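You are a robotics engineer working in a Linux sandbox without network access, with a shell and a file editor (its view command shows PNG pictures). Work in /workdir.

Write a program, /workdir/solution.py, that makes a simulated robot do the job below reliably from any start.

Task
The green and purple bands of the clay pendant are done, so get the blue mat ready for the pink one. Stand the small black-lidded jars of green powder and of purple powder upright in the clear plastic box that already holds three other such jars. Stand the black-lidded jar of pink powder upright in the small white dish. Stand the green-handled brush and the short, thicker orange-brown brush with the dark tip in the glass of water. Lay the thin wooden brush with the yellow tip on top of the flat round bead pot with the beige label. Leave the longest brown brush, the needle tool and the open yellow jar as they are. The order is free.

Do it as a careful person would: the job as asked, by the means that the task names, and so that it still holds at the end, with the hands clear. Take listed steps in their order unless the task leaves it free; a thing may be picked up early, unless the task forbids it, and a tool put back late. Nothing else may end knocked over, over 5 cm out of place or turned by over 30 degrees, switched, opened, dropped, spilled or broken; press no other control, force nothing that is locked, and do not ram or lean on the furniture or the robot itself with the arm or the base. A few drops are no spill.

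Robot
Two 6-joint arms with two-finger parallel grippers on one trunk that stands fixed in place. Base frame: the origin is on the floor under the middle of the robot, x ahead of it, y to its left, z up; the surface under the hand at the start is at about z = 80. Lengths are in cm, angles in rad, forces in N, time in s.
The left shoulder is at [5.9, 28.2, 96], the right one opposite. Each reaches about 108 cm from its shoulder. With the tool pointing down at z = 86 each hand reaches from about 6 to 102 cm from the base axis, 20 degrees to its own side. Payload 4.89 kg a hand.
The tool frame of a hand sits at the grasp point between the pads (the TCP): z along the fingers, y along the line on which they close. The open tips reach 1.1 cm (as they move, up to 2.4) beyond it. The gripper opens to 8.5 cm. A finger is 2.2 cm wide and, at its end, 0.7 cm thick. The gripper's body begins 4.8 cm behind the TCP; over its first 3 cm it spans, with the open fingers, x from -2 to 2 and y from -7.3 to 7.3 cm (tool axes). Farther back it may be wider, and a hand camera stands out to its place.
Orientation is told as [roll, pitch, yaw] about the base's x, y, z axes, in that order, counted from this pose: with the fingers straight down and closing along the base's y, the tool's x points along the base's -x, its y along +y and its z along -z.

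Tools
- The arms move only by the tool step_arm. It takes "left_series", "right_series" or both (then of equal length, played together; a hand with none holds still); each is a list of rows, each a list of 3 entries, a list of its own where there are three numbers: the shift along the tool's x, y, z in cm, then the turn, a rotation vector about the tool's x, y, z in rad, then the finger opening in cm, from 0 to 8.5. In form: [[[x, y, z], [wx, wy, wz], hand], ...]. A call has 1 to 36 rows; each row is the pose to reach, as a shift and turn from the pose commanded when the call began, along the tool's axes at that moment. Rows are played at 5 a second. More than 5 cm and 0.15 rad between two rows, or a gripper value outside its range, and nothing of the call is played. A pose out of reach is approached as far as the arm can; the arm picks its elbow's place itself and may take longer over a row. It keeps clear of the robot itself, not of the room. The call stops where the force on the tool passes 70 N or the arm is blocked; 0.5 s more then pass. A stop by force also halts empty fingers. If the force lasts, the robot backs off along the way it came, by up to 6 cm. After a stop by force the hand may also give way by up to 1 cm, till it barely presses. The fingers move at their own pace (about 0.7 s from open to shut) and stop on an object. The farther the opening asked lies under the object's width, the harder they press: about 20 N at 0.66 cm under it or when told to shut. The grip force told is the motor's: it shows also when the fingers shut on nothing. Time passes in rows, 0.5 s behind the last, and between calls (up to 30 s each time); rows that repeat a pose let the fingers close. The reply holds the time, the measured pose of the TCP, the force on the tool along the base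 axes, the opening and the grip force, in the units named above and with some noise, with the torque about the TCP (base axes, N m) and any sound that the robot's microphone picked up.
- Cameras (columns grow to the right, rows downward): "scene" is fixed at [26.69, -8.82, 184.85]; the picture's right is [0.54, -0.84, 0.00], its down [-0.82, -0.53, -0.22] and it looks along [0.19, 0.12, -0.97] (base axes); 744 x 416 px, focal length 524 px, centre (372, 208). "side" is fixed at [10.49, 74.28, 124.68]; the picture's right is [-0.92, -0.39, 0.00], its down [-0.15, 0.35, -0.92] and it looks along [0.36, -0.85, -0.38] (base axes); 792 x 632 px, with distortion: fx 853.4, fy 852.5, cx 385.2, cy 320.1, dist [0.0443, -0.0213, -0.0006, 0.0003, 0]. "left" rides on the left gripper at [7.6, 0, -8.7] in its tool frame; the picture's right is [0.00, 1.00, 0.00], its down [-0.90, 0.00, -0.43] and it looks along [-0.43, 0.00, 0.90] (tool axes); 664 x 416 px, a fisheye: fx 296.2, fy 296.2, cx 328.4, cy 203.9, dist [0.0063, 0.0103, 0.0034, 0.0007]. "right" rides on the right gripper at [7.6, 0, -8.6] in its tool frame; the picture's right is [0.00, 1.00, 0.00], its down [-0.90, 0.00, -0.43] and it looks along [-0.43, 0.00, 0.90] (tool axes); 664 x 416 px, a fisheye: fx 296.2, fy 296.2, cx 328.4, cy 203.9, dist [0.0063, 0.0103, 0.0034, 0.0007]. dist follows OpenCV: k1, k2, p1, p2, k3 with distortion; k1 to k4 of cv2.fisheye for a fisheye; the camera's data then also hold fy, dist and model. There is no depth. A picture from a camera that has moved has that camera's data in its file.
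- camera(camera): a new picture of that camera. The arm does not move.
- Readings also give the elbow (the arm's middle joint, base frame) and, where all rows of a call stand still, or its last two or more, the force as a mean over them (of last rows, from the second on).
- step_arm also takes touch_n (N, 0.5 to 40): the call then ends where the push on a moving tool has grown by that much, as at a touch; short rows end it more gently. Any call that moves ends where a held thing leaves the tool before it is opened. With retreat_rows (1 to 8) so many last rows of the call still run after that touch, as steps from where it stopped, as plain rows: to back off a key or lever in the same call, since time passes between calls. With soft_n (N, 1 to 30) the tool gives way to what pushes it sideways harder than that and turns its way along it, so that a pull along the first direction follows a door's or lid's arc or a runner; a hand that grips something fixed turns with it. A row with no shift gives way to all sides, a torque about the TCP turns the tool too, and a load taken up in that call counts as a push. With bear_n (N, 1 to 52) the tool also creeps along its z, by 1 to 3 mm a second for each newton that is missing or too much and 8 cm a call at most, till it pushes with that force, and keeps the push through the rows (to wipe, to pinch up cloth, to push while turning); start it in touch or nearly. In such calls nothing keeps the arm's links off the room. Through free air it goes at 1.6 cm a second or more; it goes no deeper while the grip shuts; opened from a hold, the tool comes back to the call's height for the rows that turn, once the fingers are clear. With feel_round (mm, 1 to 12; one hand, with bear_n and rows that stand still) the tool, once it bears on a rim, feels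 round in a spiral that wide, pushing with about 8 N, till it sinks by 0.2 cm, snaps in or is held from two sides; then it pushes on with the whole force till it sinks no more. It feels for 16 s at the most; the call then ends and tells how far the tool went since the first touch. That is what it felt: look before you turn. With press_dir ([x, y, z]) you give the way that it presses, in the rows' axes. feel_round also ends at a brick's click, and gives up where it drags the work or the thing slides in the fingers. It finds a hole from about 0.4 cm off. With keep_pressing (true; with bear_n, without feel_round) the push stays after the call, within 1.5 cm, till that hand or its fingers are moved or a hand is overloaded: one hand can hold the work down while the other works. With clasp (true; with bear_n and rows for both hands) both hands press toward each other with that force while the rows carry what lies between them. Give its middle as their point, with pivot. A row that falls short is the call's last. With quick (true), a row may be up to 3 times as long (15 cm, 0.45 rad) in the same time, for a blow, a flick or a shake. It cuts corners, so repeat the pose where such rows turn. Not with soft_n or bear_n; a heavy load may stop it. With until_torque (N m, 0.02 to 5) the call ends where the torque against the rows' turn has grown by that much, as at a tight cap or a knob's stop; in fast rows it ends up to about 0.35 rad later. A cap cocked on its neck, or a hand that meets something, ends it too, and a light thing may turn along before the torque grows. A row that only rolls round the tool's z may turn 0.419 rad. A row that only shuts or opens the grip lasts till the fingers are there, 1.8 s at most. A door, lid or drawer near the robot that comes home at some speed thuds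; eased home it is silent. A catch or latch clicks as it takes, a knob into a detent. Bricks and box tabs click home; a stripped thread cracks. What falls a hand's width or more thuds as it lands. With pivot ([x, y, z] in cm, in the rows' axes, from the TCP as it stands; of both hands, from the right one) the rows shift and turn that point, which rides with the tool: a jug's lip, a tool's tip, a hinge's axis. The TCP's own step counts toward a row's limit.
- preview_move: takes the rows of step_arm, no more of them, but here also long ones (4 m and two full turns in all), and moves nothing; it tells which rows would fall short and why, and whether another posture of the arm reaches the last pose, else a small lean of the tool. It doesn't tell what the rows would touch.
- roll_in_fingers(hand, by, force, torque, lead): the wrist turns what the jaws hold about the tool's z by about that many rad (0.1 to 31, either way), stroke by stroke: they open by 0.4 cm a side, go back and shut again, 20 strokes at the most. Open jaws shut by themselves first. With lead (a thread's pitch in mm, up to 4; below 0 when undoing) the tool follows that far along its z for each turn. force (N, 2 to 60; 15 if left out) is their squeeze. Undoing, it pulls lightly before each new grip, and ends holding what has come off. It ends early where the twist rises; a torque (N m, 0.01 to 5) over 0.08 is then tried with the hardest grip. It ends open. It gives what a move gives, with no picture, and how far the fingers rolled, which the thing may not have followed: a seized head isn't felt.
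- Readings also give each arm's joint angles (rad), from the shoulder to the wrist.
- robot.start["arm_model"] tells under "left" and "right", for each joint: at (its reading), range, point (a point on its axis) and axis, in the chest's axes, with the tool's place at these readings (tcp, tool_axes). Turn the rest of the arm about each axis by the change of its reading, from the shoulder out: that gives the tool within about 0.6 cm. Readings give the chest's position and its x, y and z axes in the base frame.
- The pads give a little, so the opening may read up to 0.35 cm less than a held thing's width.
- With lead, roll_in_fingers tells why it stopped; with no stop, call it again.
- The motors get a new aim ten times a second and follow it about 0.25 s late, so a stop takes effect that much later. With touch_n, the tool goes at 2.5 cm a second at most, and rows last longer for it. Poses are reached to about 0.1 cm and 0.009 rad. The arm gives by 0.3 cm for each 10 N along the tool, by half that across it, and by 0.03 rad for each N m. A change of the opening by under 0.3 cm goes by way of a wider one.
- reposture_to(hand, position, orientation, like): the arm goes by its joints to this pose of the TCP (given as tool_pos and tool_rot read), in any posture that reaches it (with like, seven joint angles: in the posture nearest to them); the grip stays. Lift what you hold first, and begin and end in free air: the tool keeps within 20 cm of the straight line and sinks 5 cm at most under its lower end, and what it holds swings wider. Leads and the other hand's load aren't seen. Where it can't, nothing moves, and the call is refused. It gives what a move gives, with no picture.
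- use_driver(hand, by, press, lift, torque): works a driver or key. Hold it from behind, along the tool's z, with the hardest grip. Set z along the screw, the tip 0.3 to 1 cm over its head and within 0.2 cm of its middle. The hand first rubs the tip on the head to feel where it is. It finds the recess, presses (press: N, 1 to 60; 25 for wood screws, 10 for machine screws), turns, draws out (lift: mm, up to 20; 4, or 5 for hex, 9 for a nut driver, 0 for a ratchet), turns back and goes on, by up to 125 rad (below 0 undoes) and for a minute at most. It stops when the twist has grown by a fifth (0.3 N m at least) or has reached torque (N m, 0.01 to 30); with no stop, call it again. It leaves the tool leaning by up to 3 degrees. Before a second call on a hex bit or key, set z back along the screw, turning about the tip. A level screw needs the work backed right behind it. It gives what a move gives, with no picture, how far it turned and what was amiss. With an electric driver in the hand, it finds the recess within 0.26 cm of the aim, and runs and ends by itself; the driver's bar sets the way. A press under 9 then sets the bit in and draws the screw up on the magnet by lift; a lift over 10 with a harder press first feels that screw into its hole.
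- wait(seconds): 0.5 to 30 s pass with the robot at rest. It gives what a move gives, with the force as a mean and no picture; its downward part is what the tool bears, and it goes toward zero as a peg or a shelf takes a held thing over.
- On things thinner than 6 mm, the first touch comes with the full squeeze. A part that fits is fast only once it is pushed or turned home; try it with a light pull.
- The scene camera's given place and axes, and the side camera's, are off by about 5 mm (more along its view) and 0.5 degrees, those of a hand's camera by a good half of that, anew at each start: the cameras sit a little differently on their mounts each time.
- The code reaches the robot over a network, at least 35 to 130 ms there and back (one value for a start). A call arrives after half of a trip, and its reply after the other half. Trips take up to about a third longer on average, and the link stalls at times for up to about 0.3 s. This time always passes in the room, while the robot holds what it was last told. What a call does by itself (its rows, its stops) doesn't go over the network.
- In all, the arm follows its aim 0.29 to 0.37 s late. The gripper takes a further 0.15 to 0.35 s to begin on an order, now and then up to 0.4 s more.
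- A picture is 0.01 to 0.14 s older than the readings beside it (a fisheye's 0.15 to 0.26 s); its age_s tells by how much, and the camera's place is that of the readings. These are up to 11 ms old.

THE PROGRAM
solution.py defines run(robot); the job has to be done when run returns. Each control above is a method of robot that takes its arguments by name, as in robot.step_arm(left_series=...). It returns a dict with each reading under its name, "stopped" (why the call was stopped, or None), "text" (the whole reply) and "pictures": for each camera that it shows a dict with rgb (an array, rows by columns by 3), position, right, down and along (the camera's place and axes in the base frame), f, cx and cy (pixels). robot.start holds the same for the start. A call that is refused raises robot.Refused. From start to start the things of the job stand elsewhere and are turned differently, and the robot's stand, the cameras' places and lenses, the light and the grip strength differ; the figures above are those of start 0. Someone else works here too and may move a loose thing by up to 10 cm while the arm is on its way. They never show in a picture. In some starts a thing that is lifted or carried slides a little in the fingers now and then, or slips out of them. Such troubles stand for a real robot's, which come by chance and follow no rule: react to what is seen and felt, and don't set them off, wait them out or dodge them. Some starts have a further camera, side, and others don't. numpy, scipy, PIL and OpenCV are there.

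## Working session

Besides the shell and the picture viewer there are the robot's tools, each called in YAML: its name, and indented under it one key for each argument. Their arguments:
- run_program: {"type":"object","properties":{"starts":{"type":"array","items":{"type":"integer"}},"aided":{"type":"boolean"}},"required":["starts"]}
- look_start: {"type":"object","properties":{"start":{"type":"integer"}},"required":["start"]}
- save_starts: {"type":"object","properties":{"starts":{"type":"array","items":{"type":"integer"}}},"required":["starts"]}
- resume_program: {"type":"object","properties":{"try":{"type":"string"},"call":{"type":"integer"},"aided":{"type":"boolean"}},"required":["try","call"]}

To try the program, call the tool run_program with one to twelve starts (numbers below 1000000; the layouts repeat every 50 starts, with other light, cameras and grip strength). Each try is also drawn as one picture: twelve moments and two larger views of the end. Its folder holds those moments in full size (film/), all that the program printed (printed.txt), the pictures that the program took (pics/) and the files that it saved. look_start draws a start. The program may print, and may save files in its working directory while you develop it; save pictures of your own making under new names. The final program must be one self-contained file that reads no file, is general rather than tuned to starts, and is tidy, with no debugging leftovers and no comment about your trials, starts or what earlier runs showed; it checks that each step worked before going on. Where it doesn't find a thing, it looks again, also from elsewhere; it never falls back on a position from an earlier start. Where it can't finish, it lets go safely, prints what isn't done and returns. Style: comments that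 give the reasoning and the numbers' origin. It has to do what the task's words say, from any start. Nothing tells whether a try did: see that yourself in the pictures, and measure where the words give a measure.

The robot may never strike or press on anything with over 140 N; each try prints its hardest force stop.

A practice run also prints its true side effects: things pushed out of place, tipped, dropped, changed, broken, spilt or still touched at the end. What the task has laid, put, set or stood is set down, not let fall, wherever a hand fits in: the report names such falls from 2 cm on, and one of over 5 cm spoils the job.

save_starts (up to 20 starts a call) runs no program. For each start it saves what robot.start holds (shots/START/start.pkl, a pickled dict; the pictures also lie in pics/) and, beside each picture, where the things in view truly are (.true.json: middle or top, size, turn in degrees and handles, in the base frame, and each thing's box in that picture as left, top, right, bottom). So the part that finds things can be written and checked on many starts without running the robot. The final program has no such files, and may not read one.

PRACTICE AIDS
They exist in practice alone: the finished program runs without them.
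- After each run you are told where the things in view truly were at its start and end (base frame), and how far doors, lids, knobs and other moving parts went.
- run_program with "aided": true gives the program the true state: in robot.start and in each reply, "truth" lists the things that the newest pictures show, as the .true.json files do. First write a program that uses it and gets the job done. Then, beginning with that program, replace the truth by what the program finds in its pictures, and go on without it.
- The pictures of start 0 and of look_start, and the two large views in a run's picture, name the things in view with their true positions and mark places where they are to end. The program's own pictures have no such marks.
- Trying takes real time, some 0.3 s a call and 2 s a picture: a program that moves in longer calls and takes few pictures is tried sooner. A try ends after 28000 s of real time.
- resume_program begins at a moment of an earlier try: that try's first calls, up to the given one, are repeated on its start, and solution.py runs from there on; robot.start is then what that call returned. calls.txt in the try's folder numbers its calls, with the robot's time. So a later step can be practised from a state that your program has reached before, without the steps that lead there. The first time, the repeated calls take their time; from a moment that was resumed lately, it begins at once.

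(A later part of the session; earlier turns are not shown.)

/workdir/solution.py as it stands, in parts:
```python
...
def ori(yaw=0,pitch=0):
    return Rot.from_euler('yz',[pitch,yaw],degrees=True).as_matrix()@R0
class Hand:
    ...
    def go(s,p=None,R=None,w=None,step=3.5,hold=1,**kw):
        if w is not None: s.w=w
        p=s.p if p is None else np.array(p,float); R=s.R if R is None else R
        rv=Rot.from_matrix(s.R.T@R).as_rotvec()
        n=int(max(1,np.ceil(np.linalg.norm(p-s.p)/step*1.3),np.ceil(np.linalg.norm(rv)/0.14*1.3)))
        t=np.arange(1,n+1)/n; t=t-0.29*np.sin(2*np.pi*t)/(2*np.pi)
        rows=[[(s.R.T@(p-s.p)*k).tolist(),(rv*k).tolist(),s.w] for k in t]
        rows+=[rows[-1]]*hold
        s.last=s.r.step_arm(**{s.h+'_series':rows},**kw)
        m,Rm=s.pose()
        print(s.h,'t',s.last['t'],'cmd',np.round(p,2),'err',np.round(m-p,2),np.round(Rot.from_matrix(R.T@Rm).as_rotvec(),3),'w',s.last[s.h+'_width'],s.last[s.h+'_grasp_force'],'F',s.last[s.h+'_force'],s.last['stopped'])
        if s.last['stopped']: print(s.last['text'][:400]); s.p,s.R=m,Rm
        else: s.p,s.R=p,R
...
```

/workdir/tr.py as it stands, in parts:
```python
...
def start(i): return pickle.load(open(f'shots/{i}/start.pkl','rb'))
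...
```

View /workdir/v/a.png

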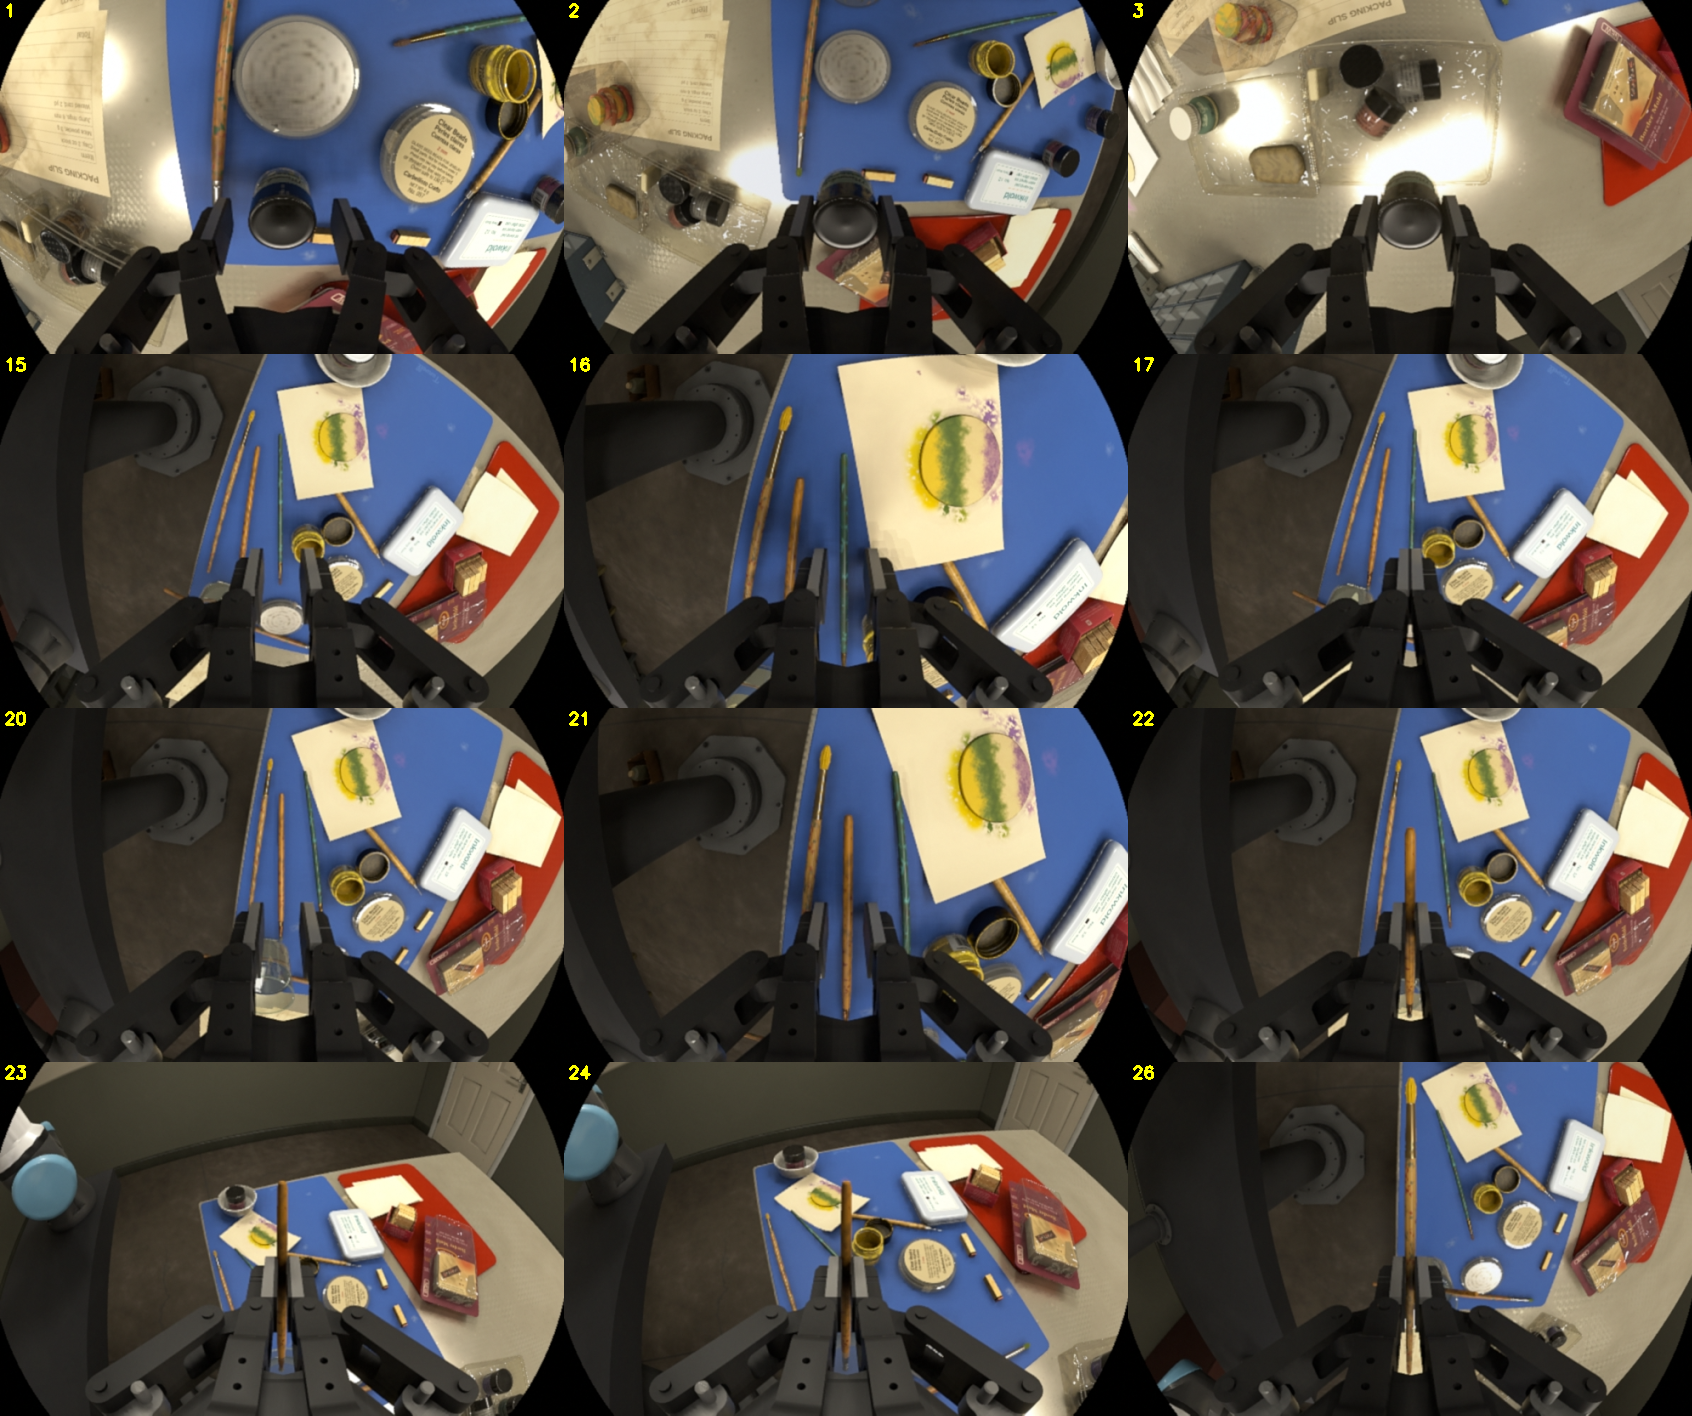

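View /workdir/v/b.png

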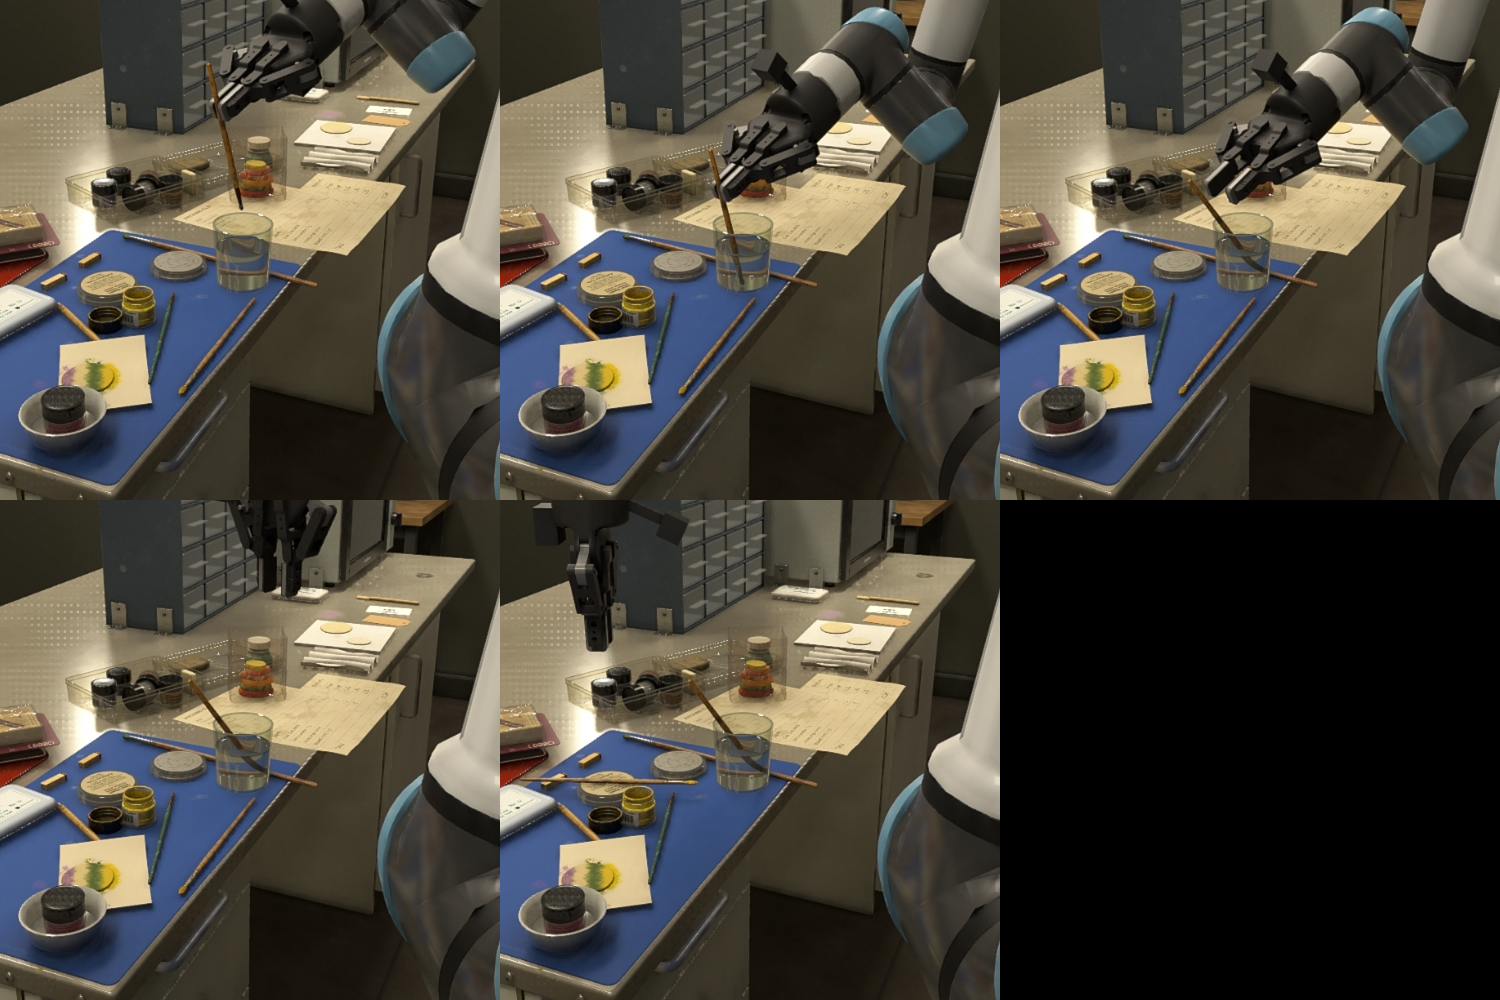

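```bash
cd /workdir; python3 - <<'E'
s=open('solution.py').read()
head=s[:s.index('T={}')].replace("print(s.last['text'][:400]);","print([l for l in s.last['text'].split('\\n') if not l.startswith(('left','right','chest'))]);")
body='''
T={}; LOG=[]; T0={}
def look(robot,c,tag=''):
    r=robot.camera(camera=c)
    for t in r['truth']:
        if t['name'] in T and np.linalg.norm(P(t['name'])-np.array(t.get('centre',t.get('top'))))>0.25 and 'lid' not in t['name']: print('   TRUTH',tag,t['name'],t.get('centre',t.get('top')),t.get('yaw'),t.get('tilt'))
        T[t['name']]=t
    LOG.append(dict(tag=tag,cam=c,pic=r['pictures'][c],truth=dict(T),read={k:v for k,v in r.items() if k not in('pictures','truth')}))
    return r
def P(n): t=T[n]; return np.array(t.get('centre',t.get('top')))
def d(a): return np.array([np.cos(np.radians(a)),np.sin(np.radians(a)),0])
def at(p,z): return np.array([p[0],p[1],z])
def campose(H,c,yaw,pitch):
    R=ori(yaw,pitch); H.go(np.array(c)-R@[7.6,0,-8.6],R,hold=2)
def run(robot):
    try: job(robot)
    finally: pickle.dump(LOG,open('log.pkl','wb'))
def job(robot):
    for t in robot.start['truth']: T[t['name']]=t
    L=Hand(robot,'left'); H=Hand(robot,'right')
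    b=P('bead pot')*[1,1,0]-[57.2,1.6,0]; M=b+[53.5,7.3,0]
    H.go(b+[55,-45,108],ori())
    for c,y,p in [((-4,8,108),0,10),((0,18,108),-90,10),((0,-10,108),70,10)]:
        campose(L,M+c,y,p); look(robot,'left','lsurvey')
    L.go(b+[50,55,108],ori()); look(robot,'scene','scene')
    for c,y,p in [((0,-14,106),80,10),((-5,-12,106),0,10),((-5,10,106),0,10),((0,16,106),-90,10),((2,-6,106),-90,10)]:
        campose(H,M+c,y,p); look(robot,'right','survey')
    bx=P('clear pigment box'); e1=d(-116); e2=d(-26)
    for c,y,p in [((0,8,104),-90,5),((-8,0,104),0,5),((0,-8,104),90,5)]:
        campose(H,at(bx,0)+c,y,p); look(robot,'right','box')
    def hover(n,pos,z,R,w):
        for k in range(3):
            p=pos(); H.go(at(p,98),R(),w=w); look(robot,'right','over '+n)
            if np.linalg.norm((pos()-p)[:2])>0.3: print('MOVED',n); continue
            H.go(at(p,z),hold=2); look(robot,'right','near '+n)
            if np.linalg.norm((pos()-p)[:2])>0.3: print('MOVED LATE',n); H.go(at(p,98)); continue
            return p
    for n,goal,y1,y2 in [('green mica jar',lambda:P('clear pigment box')-0.7*e1+3.3*e2,0,-26),('purple mica jar',lambda:P('clear pigment box')-5.2*e1+0.8*e2,0,64),('pink mica jar',lambda:P('mixing dish'),-60,0)]:
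        p=hover(n,lambda:P(n),88,lambda:ori(y1),5.5)
        H.go(at(p,84.3),hold=2)
        H.go(w=2.5,hold=2)
        H.go(at(p,88)); look(robot,'right','held '+n)
        H.go(at(p,94))
        g=hover('goal '+n,goal,89,lambda:ori(y2),None)
        H.go(at(g,85.6),hold=2)
        H.go(at(g,84.0),step=0.3,touch_n=3)
        H.go(w=4.4,hold=2)
        H.go(at(g,96)); look(robot,'right','done '+n); print(T[n])
    for n,h,off in [('short paint brush',-110,-0.5),('thin paint brush',-60,0.5)]:
        q=hover(n,lambda:P(n)+d(T[n]['yaw'])*(T[n]['size'][0]/2-11.5),84,lambda:ori(T[n]['yaw']),1.6)
        H.go(at(q,83.0)); H.go(at(q,82.0),step=0.3,touch_n=4)
        H.go(H.p-[0,0,0.05],w=0,hold=3); z=H.p[2]-80.4
        H.go(at(q,86)); look(robot,'right','held '+n)
        H.go(at(q,100)); look(robot,'right','high '+n)
        R=ori(h,62); tipoff=R@[-11.5,0,z]
        tip=P('water cup')+1.0*d(h)+off*d(h+90)
        H.go(at(tip,91)-tipoff,R); look(robot,'right','overglass '+n)
        campose(L,at(tip,108)+[0,19,0],-80,-5); look(robot,'left','obs overglass '+n)
        tip=P('water cup')+1.0*d(h)+off*d(h+90)
        H.go(at(tip,91)-tipoff,R)
        H.go(at(tip,82)-tipoff,step=2,hold=2,touch_n=2)
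        H.go(at(tip,80.0)-tipoff,step=0.3,touch_n=2); look(robot,'right','inglass '+n); look(robot,'left','obs inglass '+n); print(T[n])
        H.go(w=2.5,hold=3)
        H.go(H.p-R[:,2]*8); look(robot,'left','obs done '+n); print(T[n])
        L.go(b+[50,55,108],ori()); H.go(at(H.p,104),ori(h))
    n='round paint brush'
    p=hover(n,lambda:P(n),84,lambda:ori(T[n]['yaw']-180),1.8)
    H.go(at(p,83.0)); H.go(at(p,82.0),step=0.3,touch_n=4)
    H.go(H.p-[0,0,0.05],w=0,hold=3)
    H.go(at(p,86)); look(robot,'right','held '+n)
    H.go(at(p+[4,3,0],92)); H.go(R=ori(0))
    g=P('bead pot'); H.go(at(g,92),ori(5)); look(robot,'right','overpot')
    g=P('bead pot')
    H.go(at(g,85),hold=2); look(robot,'right','nearpot')
    H.go(at(g,83),step=0.3,touch_n=2)
    H.go(w=2,hold=3)
    H.go(at(g,100)); look(robot,'right','done '+n); print(T[n])
    for c,y,p in [((-5,10,112),0,10),((-5,-12,112),0,10)]:
        campose(H,M+c,y,p); look(robot,'right','final')
'''
open('solution.py','w').write(head+body)
E
```

```text
(no output)
```

run_program:
  starts: [0,1,3,7]
  aided: true

```text
start 0: the program ran to its end; ended at 244 s after 152 calls; force stops 0; side effects: none; picture: runs/005_start0/film.png
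truly, at the start (base frame, cm): green mica jar middle [60.0, -8.0, 81.8], turned 35.0 degrees; clear pigment box top [68.9, -25.6, 80.1], turned -116.0 degrees; purple mica jar middle [55.3, 24.9, 81.8], turned 92.0 degrees; pink mica jar middle [60.5, 18.1, 81.8], turned 28.0 degrees; mixing dish top [47.1, 25.3, 80.5], turned 11.0 degrees; thin paint brush middle [47.4, 6.7, 80.4], turned -69.0 degrees; water cup top [44.5, -6.9, 80.6], turned -90.0 degrees; round paint brush middle [41.2, 6.5, 80.4], turned 92.0 degrees; bead pot middle [57.2, 1.6, 80.7], turned 67.0 degrees; short paint brush middle [44.2, 4.5, 80.4], turned -79.0 degrees; gold mica jar lid middle [63.8, -26.5, 83.0], turned -13.0 degrees; silver mica jar lid middle [67.3, -22.1, 81.9], turned 163.0 degrees; silver mica jar middle [66.9, -23.3, 81.9], turned 163.0 degrees; purple mica jar lid middle [55.3, 24.9, 83.0], turned 92.0 degrees; copper mica jar lid middle [67.7, -26.5, 81.9], turned -155.0 degrees; gold mica jar middle [63.8, -26.5, 81.8], turned -13.0 degrees
truly, at the end (base frame, cm): green mica jar middle [72.3, -26.6, 81.8], turned 9.0 degrees; clear pigment box top [68.9, -25.7, 80.1], turned -116.0 degrees; purple mica jar middle [71.9, -21.3, 81.8], turned 156.0 degrees; pink mica jar middle [47.1, 25.3, 82.2], turned 88.0 degrees; mixing dish top [47.1, 25.3, 80.5], turned 11.0 degrees; thin paint brush middle [41.9, -5.0, 88.1], turned -48.0 degrees; water cup top [44.3, -7.0, 80.6], turned -87.0 degrees; round paint brush middle [57.3, 1.7, 81.8], turned -175.0 degrees; bead pot middle [57.2, 1.6, 80.7], turned 67.0 degrees; short paint brush middle [44.8, -4.1, 87.9], turned -114.0 degrees; glitter pot lid middle [52.9, -7.2, 80.9], turned -70.0 degrees; brush water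 glass middle [44.3, -7.0, 83.9], turned -87.0 degrees; bead pot lid middle [57.2, 1.6, 81.2], turned 67.0 degrees; glitter pot middle [52.9, -7.2, 80.6], turned -70.0 degrees; long paint brush middle [49.9, -10.9, 80.5], turned -7.0 degrees; letter stamp middle [63.4, -4.5, 80.5], turned 174.0 degrees
s asked; the commanded pose now lies on the row's line, as far along as the tool got
['t: 220.1', "stopped in row 5 (right hand): the force on the tool changed by as much as was asked; the commanded pose now lies on the row's line, as far along as the tool got"]
right t 222.0 cmd [41.15  6.55 82.47] err [0.01 0.09 0.05] [0.    0.002 0.   ] w 0.51 17.8 F [0.1, 0.7, 2.9] None
right t 223.3 cmd [41.2  6.5 86. ] err [ 0.07  0.08 -0.06] [0. 0. 0.] w 0.51 17.9 F [-0.6, 0.3, -0.5] None
   TRUTH held round paint brush round paint brush [41.3, 6.4, 83.8] 92.0 1
right t 224.9 cmd [45.2  9.5 92. ] err [ 0.16  0.02 -0.05] [0. 0. 0.] w 0.51 18.2 F [0.8, 0.3, -0.5] None
right t 228.8 cmd [45.2  9.5 92. ] err [-0.01 -0.01  0.03] [-0.001 -0.002  0.003] w 0.51 18.0 F [-0.3, -0.3, 0.1] None
right t 231.0 cmd [57.2  1.6 92. ] err [ 0.06 -0.21 -0.34] [ 0.     0.002 -0.002] w 0.51 17.8 F [-0.4, -0.3, -0.2] None
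   TRUTH overpot round paint brush [57.4, 1.4, 89.6] -175.0 1
   TRUTH overpot letter stamp [64.1, 2.1, 80.5] 168.0 90
right t 232.8 cmd [57.2  1.6 85. ] err [ 0.    0.25 -0.26] [ 0.     0.002 -0.002] w 0.51 18.6 F [-0.5, -0.4, 0.9] None
   TRUTH nearpot round paint brush [57.3, 1.9, 82.6] -175.0 1
right t 234.6 cmd [57.2  1.6 83. ] err [-0.01  0.06  0.97] [ 0.     0.002 -0.002] w 0.51 18.4 F [-0.2, 0.1, 0.8] stopped in row 6 (right hand): the force on the tool changed by as much as was asked; the commanded pose now lies on the row's line, as far along as the tool got
['t: 234.6', "stopped in row 6 (right hand): the force on the tool changed by as much as was asked; the commanded pose now lies on the row's line, as far along as the tool got"]
right t 236.5 cmd [57.19  1.66 83.97] err [-0.01  0.    0.01] [0. 0. 0.] w 1.98 0.1 F [0.7, -0.7, 0.8] None
right t 238.7 cmd [ 57.2   1.6 100. ] err [ 0.08 -0.02 -0.02] [0. 0. 0.] w 1.98 0.2 F [-0.8, -0.1, -0.8] None
   TRUTH done round paint brush round paint brush [57.3, 1.7, 81.8] -175.0 0
{'name': 'round paint brush', 'centre': [57.3, 1.7, 81.8], 'size': [20.0, 0.6, 0.6], 'yaw': -175.0, 'tilt': 0, 'foot_top_z': [81.5, 82.2]}
right t 241.0 cmd [ 54.49  17.3  102.21] err [-0.04 -0.19  0.31] [-0.003 -0.001  0.003] w 1.98 0.0 F [1.0, 0.5, -0.7] None
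   TRUTH final mixing dish [47.1, 25.3, 81.5] 11.0 0
right t 244.0 cmd [ 54.49  -4.7  102.21] err [0.04 0.19 0.04] [-0.004 -0.002  0.003] w 1.98 0.0 F [-1.0, -0.4, 0.2] None
   TRUTH final mixing dish [47.1, 25.3, 80.5] 11.0 None
   TRUTH final letter stamp [63.4, -4.5, 80.5] 174.0 90

start 1: the program ran to its end; ended at 243 s after 152 calls; force stops 0; side effects: none; picture: runs/005_start1/film.png
truly, at the start (base frame, cm): green mica jar middle [65.0, -8.0, 81.8], turned 35.0 degrees; clear pigment box top [73.9, -25.7, 80.1], turned -116.0 degrees; purple mica jar middle [60.3, 24.9, 81.8], turned 92.0 degrees; pink mica jar middle [65.5, 18.1, 81.8], turned 28.0 degrees; mixing dish top [51.2, 25.7, 80.5], turned -152.0 degrees; thin paint brush middle [52.4, 6.7, 80.4], turned -69.0 degrees; water cup top [49.5, -6.9, 80.6], turned -90.0 degrees; round paint brush middle [46.2, 6.5, 80.4], turned 92.0 degrees; bead pot middle [62.2, 1.6, 80.7], turned 67.0 degrees; short paint brush middle [49.2, 4.5, 80.4], turned -79.0 degrees; purple mica jar lid middle [60.3, 24.9, 83.0], turned 92.0 degrees; mixing dish middle [51.2, 25.7, 81.5], turned -152.0 degrees; pink mica jar lid middle [65.5, 18.1, 83.0], turned 28.0 degrees; oval clay pendant middle [55.0, 17.3, 80.3], turned -60.0 degrees; paper scrap middle [53.7, 16.5, 80.3]; brush water glass middle [49.5, -6.8, 83.9], turned -90.0 degrees
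truly, at the end (base frame, cm): green mica jar middle [77.2, -26.5, 81.8], turned 9.0 degrees; clear pigment box top [73.8, -25.7, 80.1], turned -116.0 degrees; purple mica jar middle [76.8, -21.4, 81.8], turned 168.0 degrees; pink mica jar middle [51.1, 25.3, 82.2], turned 87.0 degrees; mixing dish top [51.2, 25.7, 80.5], turned -151.0 degrees; thin paint brush middle [46.7, -5.5, 88.0], turned -42.0 degrees; water cup top [49.3, -7.0, 80.6], turned -87.0 degrees; round paint brush middle [62.2, 1.5, 81.8], turned -175.0 degrees; bead pot middle [62.2, 1.6, 80.7], turned 67.0 degrees; short paint brush middle [49.5, -4.1, 87.9], turned -110.0 degrees; glitter pot lid middle [57.9, -7.2, 80.9], turned -70.0 degrees; brush water glass middle [49.3, -7.0, 83.9], turned -87.0 degrees; bead pot lid middle [62.2, 1.6, 81.2], turned 67.0 degrees; glitter pot middle [57.9, -7.2, 80.6], turned -70.0 degrees; long paint brush middle [54.9, -11.0, 80.5], turned -6.0 degrees; letter stamp middle [68.4, -4.5, 80.5], turned 174.0 degrees
03  0.53] [-0.    -0.002 -0.004] w 1.79 0.0 F [1.2, 0.1, -0.2] stopped in row 5 (right hand): the force on the tool changed by as much as was asked; the commanded pose now lies on the row's line, as far along as the tool got
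['t: 219.1', "stopped in row 5 (right hand): the force on the tool changed by as much as was asked; the commanded pose now lies on the row's line, as far along as the tool got"]
right t 221.2 cmd [46.09  6.53 82.48] err [0.   0.   0.05] [0. 0. 0.] w 0.53 38.5 F [0.2, 0.9, 0.1] None
right t 222.5 cmd [46.2  6.5 86. ] err [ 0.04 -0.01 -0.06] [0. 0. 0.] w 0.53 39.3 F [1.0, -0.5, 0.5] None
   TRUTH held round paint brush round paint brush [46.2, 6.4, 83.8] 92.0 1
right t 224.1 cmd [50.2  9.5 92. ] err [0. 0. 0.] [0. 0. 0.] w 0.53 38.8 F [0.0, -0.5, -0.2] None
right t 227.9 cmd [50.2  9.5 92. ] err [ 0.03 -0.05 -0.01] [-0.002 -0.002  0.004] w 0.53 38.5 F [-0.5, 0.2, -0.5] None
right t 230.1 cmd [62.2  1.6 92. ] err [-0.05 -0.2  -0.01] [0.002 0.002 0.003] w 0.53 38.7 F [0.4, -0.3, -0.4] None
   TRUTH overpot round paint brush [62.2, 1.4, 89.9] -175.0 1
   TRUTH overpot letter stamp [69.1, 2.1, 80.5] 168.0 90
right t 231.8 cmd [62.2  1.6 85. ] err [-0.04 -0.07 -0.02] [0.002 0.002 0.003] w 0.53 38.2 F [-0.4, 0.1, 0.3] None
   TRUTH nearpot round paint brush [62.2, 1.5, 82.9] -175.0 1
right t 233.9 cmd [62.2  1.6 83. ] err [-0.02 -0.07  0.97] [0.002 0.002 0.003] w 0.53 38.7 F [0.3, 0.8, 1.2] stopped in row 7 (right hand): the force on the tool changed by as much as was asked; the commanded pose now lies on the row's line, as far along as the tool got
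['t: 233.9', "stopped in row 7 (right hand): the force on the tool changed by as much as was asked; the commanded pose now lies on the row's line, as far along as the tool got"]
right t 235.8 cmd [62.18  1.53 83.97] err [0.   0.   0.01] [0. 0. 0.] w 1.98 0.1 F [-0.1, -0.4, 0.0] None
right t 237.9 cmd [ 62.2   1.6 100. ] err [ 0.07 -0.07  0.04] [0. 0. 0.] w 1.98 0.1 F [0.0, -0.3, -0.6] None
   TRUTH done round paint brush round paint brush [62.2, 1.5, 81.8] -175.0 0
{'name': 'round paint brush', 'centre': [62.2, 1.5, 81.8], 'size': [20.0, 0.6, 0.6], 'yaw': -175.0, 'tilt': 0, 'foot_top_z': [81.5, 82.2]}
right t 240.2 cmd [ 59.49  17.3  102.21] err [-0.   -0.07 -0.07] [-0.002 -0.004 -0.   ] w 1.98 0.0 F [-0.1, 0.7, -1.1] None
right t 243.2 cmd [ 59.49  -4.7  102.21] err [-0.02 -0.1  -0.01] [-0.004 -0.004 -0.   ] w 1.98 0.0 F [0.3, 0.4, 0.0] None
   TRUTH final letter stamp [68.4, -4.5, 80.5] 174.0 90

start 3: the program ran to its end; ended at 248 s after 152 calls; force stops 0; side effects: none; picture: runs/005_start3/film.png
truly, at the start (base frame, cm): green mica jar middle [60.0, -8.0, 81.8], turned 35.0 degrees; clear pigment box top [68.9, -25.6, 80.1], turned -116.0 degrees; purple mica jar middle [55.3, 24.9, 81.8], turned 92.0 degrees; pink mica jar middle [60.5, 18.1, 81.8], turned 28.0 degrees; mixing dish top [42.9, 20.9, 80.5], turned -90.0 degrees; thin paint brush middle [47.4, 6.7, 80.4], turned -69.0 degrees; water cup top [44.5, -6.9, 80.6], turned -90.0 degrees; round paint brush middle [41.2, 6.5, 80.4], turned 92.0 degrees; bead pot middle [57.2, 1.6, 80.7], turned 67.0 degrees; short paint brush middle [44.2, 4.5, 80.4], turned -79.0 degrees; purple mica jar lid middle [55.3, 24.9, 83.0], turned 92.0 degrees; pink mica jar lid middle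 [60.5, 18.1, 83.0], turned 28.0 degrees; plain card middle [76.3, 18.6, 80.7]; green mica jar lid middle [60.0, -8.0, 83.0], turned 35.0 degrees; letter stamp middle [73.6, 9.9, 85.1], turned -139.0 degrees; plain card middle [78.4, 19.6, 80.4]
truly, at the end (base frame, cm): green mica jar middle [72.3, -26.4, 81.8], turned 8.0 degrees; clear pigment box top [68.9, -25.7, 80.1], turned -116.0 degrees; purple mica jar middle [71.8, -21.7, 81.8], turned 156.0 degrees; pink mica jar middle [43.0, 21.0, 82.3], turned 86.0 degrees; mixing dish top [42.9, 20.9, 80.5], turned -89.0 degrees; thin paint brush middle [42.8, -4.4, 87.9], turned -58.0 degrees; water cup top [44.4, -6.8, 80.6], turned -88.0 degrees; round paint brush middle [57.1, 1.7, 81.8], turned -175.0 degrees; bead pot middle [57.2, 1.6, 80.7], turned 67.0 degrees; short paint brush middle [44.7, -3.8, 88.2], turned -123.0 degrees; glitter pot lid middle [52.9, -7.2, 80.9], turned -70.0 degrees; brush water glass middle [44.4, -6.8, 83.9], turned -88.0 degrees; bead pot lid middle [57.2, 1.6, 81.2], turned 67.0 degrees; glitter pot middle [52.9, -7.2, 80.6], turned -70.0 degrees; long paint brush middle [49.9, -10.9, 80.5], turned -7.0 degrees; letter stamp middle [63.4, -4.5, 80.5], turned 174.0 degrees
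.002 0.   ] w 1.79 0.1 F [-0.1, 0.2, 0.0] stopped in row 5 (right hand): the force on the tool changed by as much as was asked; the commanded pose now lies on the row's line, as far along as the tool got
['t: 223.0', "stopped in row 5 (right hand): the force on the tool changed by as much as was asked; the commanded pose now lies on the row's line, as far along as the tool got"]
right t 225.1 cmd [41.17  6.4  82.48] err [0.01 0.   0.05] [-0.002 -0.002 -0.001] w 0.52 21.6 F [0.6, -0.5, 2.5] None
right t 226.4 cmd [41.2  6.5 86. ] err [ 0.01  0.03 -0.08] [0. 0. 0.] w 0.52 21.1 F [-0.3, -0.1, 0.0] None
   TRUTH held round paint brush round paint brush [41.2, 6.6, 83.8] 92.0 0
right t 228.1 cmd [45.2  9.5 92. ] err [-0.1   0.2   0.03] [ 0.    -0.    -0.001] w 0.52 21.6 F [0.3, -0.7, 1.1] None
right t 232.0 cmd [45.2  9.5 92. ] err [-0.05  0.04  0.09] [0.    0.    0.003] w 0.52 21.8 F [0.8, 0.7, -0.2] None
right t 234.2 cmd [57.2  1.6 92. ] err [0.06 0.   0.06] [-0.002 -0.002  0.   ] w 0.52 21.4 F [-0.1, 0.3, 1.0] None
   TRUTH overpot round paint brush [57.2, 1.6, 89.9] -175.0 0
   TRUTH overpot letter stamp [64.1, 2.1, 80.5] 168.0 90
right t 236.0 cmd [57.2  1.6 85. ] err [-0.06  0.05  0.02] [-0.002 -0.002  0.   ] w 0.52 21.6 F [0.5, 0.1, -0.8] None
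   TRUTH nearpot round paint brush [57.1, 1.6, 82.9] -175.0 0
right t 238.2 cmd [57.2  1.6 83. ] err [0.   0.12 0.99] [-0.002 -0.002  0.   ] w 0.52 21.7 F [0.2, -0.5, 0.8] stopped in row 7 (right hand): the force on the tool changed by as much as was asked; the commanded pose now lies on the row's line, as far along as the tool got
['t: 238.2', "stopped in row 7 (right hand): the force on the tool changed by as much as was asked; the commanded pose now lies on the row's line, as far along as the tool got"]
right t 240.3 cmd [57.2   1.72 83.99] err [0. 0. 0.] [0. 0. 0.] w 2.0 0.1 F [0.3, -0.5, 0.0] None
right t 242.5 cmd [ 57.2   1.6 100. ] err [-0.16  0.02 -0.06] [0. 0. 0.] w 2.0 0.0 F [0.5, 0.3, -0.1] None
   TRUTH done round paint brush round paint brush [57.1, 1.7, 81.8] -175.0 0
{'name': 'round paint brush', 'centre': [57.1, 1.7, 81.8], 'size': [20.0, 0.6, 0.6], 'yaw': -175.0, 'tilt': 0, 'foot_top_z': [81.5, 82.2]}
right t 245.0 cmd [ 54.49  17.3  102.21] err [-0.1  -0.15 -0.17] [-0.002 -0.002 -0.   ] w 2.0 0.0 F [0.5, -0.4, 0.9] None
right t 248.2 cmd [ 54.49  -4.7  102.21] err [-0.04  0.04  0.04] [ 0.003  0.001 -0.   ] w 2.0 0.0 F [0.0, -0.2, 0.8] None
   TRUTH final letter stamp [63.4, -4.5, 80.5] 174.0 90

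start 7: the program ran to its end; ended at 249 s after 152 calls; force stops 0; side effects: none; picture: runs/005_start7/film.png
truly, at the start (base frame, cm): green mica jar middle [55.0, -13.0, 81.8], turned 35.0 degrees; clear pigment box top [63.9, -30.6, 80.1], turned -116.0 degrees; purple mica jar middle [50.3, 19.9, 81.8], turned 92.0 degrees; pink mica jar middle [55.5, 13.1, 81.8], turned 28.0 degrees; mixing dish top [37.8, 16.0, 80.5], turned 178.0 degrees; thin paint brush middle [42.4, 1.7, 80.4], turned -69.0 degrees; water cup top [39.5, -11.9, 80.6], turned -90.0 degrees; round paint brush middle [36.2, 1.5, 80.4], turned 92.0 degrees; bead pot middle [52.2, -3.4, 80.7], turned 67.0 degrees; short paint brush middle [39.2, -0.5, 80.4], turned -79.0 degrees; purple mica jar lid middle [50.3, 19.9, 83.0], turned 92.0 degrees; pink mica jar lid middle [55.5, 13.1, 83.0], turned 28.0 degrees; green mica jar lid middle [55.0, -13.0, 83.0], turned 35.0 degrees; glitter pot lid middle [47.9, -12.1, 80.9], turned -70.0 degrees; gold mica jar lid middle [58.8, -31.5, 83.0], turned -13.0 degrees; oval clay pendant middle [45.2, 12.4, 80.3], turned -57.0 degrees
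truly, at the end (base frame, cm): green mica jar middle [67.2, -31.5, 81.8], turned 19.0 degrees; clear pigment box top [63.9, -30.7, 80.1], turned -116.0 degrees; purple mica jar middle [66.9, -26.4, 81.8], turned 156.0 degrees; pink mica jar middle [37.9, 15.9, 82.2], turned 90.0 degrees; mixing dish top [37.8, 16.0, 80.5], turned -180.0 degrees; thin paint brush middle [42.4, 1.7, 80.4], turned -69.0 degrees; water cup top [39.4, -12.0, 80.6], turned -88.0 degrees; round paint brush middle [52.1, -3.4, 81.8], turned -175.0 degrees; bead pot middle [52.2, -3.4, 80.7], turned 67.0 degrees; short paint brush middle [39.2, 0.1, 80.4], turned -80.0 degrees; glitter pot lid middle [47.9, -12.1, 80.9], turned -70.0 degrees; brush water glass middle [39.4, -12.0, 83.9], turned -88.0 degrees; bead pot lid middle [52.2, -3.4, 81.2], turned 67.0 degrees; glitter pot middle [47.9, -12.1, 80.6], turned -70.0 degrees; long paint brush middle [44.9, -15.9, 80.5], turned -6.0 degrees; letter stamp middle [58.4, -9.5, 80.5], turned 174.0 degrees
.002] w 1.8 0.0 F [0.1, -0.4, 0.3] stopped in row 5 (right hand): the force on the tool changed by as much as was asked; the commanded pose now lies on the row's line, as far along as the tool got
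['t: 224.7', "stopped in row 5 (right hand): the force on the tool changed by as much as was asked; the commanded pose now lies on the row's line, as far along as the tool got"]
right t 226.6 cmd [36.24  1.51 82.49] err [0.   0.01 0.05] [0. 0. 0.] w 0.53 41.4 F [-0.6, 0.1, 2.8] None
right t 227.9 cmd [36.2  1.5 86. ] err [ 0.   -0.03 -0.05] [-0.     0.002  0.   ] w 0.53 41.5 F [0.0, -0.2, 0.9] None
   TRUTH held round paint brush round paint brush [36.2, 1.5, 83.8] 92.0 1
right t 229.5 cmd [40.2  4.5 92. ] err [-0.03  0.05 -0.02] [0. 0. 0.] w 0.53 41.4 F [0.1, -0.2, -0.3] None
right t 233.4 cmd [40.2  4.5 92. ] err [ 0.02  0.   -0.12] [ 0.    -0.004  0.002] w 0.53 41.3 F [0.3, 0.1, -0.3] None
right t 235.5 cmd [52.2 -3.4 92. ] err [-0.08 -0.11 -0.03] [0.003 0.002 0.005] w 0.53 41.2 F [-0.2, -0.1, 0.3] None
   TRUTH overpot round paint brush [52.2, -3.5, 89.9] -175.0 0
   TRUTH overpot letter stamp [59.1, -2.9, 80.5] 168.0 90
right t 237.3 cmd [52.2 -3.4 85. ] err [-0.16 -0.13 -0.04] [0.003 0.004 0.005] w 0.53 41.3 F [0.2, 0.3, -0.6] None
   TRUTH nearpot round paint brush [52.0, -3.5, 82.9] -175.0 0
right t 239.3 cmd [52.2 -3.4 83. ] err [-0.02 -0.08  0.97] [0.003 0.002 0.005] w 0.53 41.1 F [-0.3, 0.2, 1.5] stopped in row 6 (right hand): the force on the tool changed by as much as was asked; the commanded pose now lies on the row's line, as far along as the tool got
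['t: 239.3', "stopped in row 6 (right hand): the force on the tool changed by as much as was asked; the commanded pose now lies on the row's line, as far along as the tool got"]
right t 241.2 cmd [52.18 -3.48 83.97] err [-0.06  0.05  0.02] [0. 0. 0.] w 2.01 0.1 F [-0.3, -0.3, -0.7] None
right t 243.4 cmd [ 52.2  -3.4 100. ] err [-0.01 -0.06  0.07] [0. 0. 0.] w 2.01 0.1 F [0.0, 0.6, -0.4] None
   TRUTH done round paint brush round paint brush [52.1, -3.4, 81.8] -175.0 0
{'name': 'round paint brush', 'centre': [52.1, -3.4, 81.8], 'size': [20.0, 0.6, 0.6], 'yaw': -175.0, 'tilt': 0, 'foot_top_z': [81.5, 82.2]}
right t 245.7 cmd [ 49.49  12.3  102.21] err [-0.09  0.09 -0.11] [ 0.     0.002 -0.002] w 2.01 0.1 F [0.3, -0.4, 0.5] None
right t 248.8 cmd [ 49.49  -9.7  102.21] err [0.03 0.1  0.09] [ 0.     0.002 -0.002] w 2.01 0.1 F [-0.1, 0.3, -0.3] None
   TRUTH final letter stamp [58.4, -9.5, 80.5] 174.0 90
```

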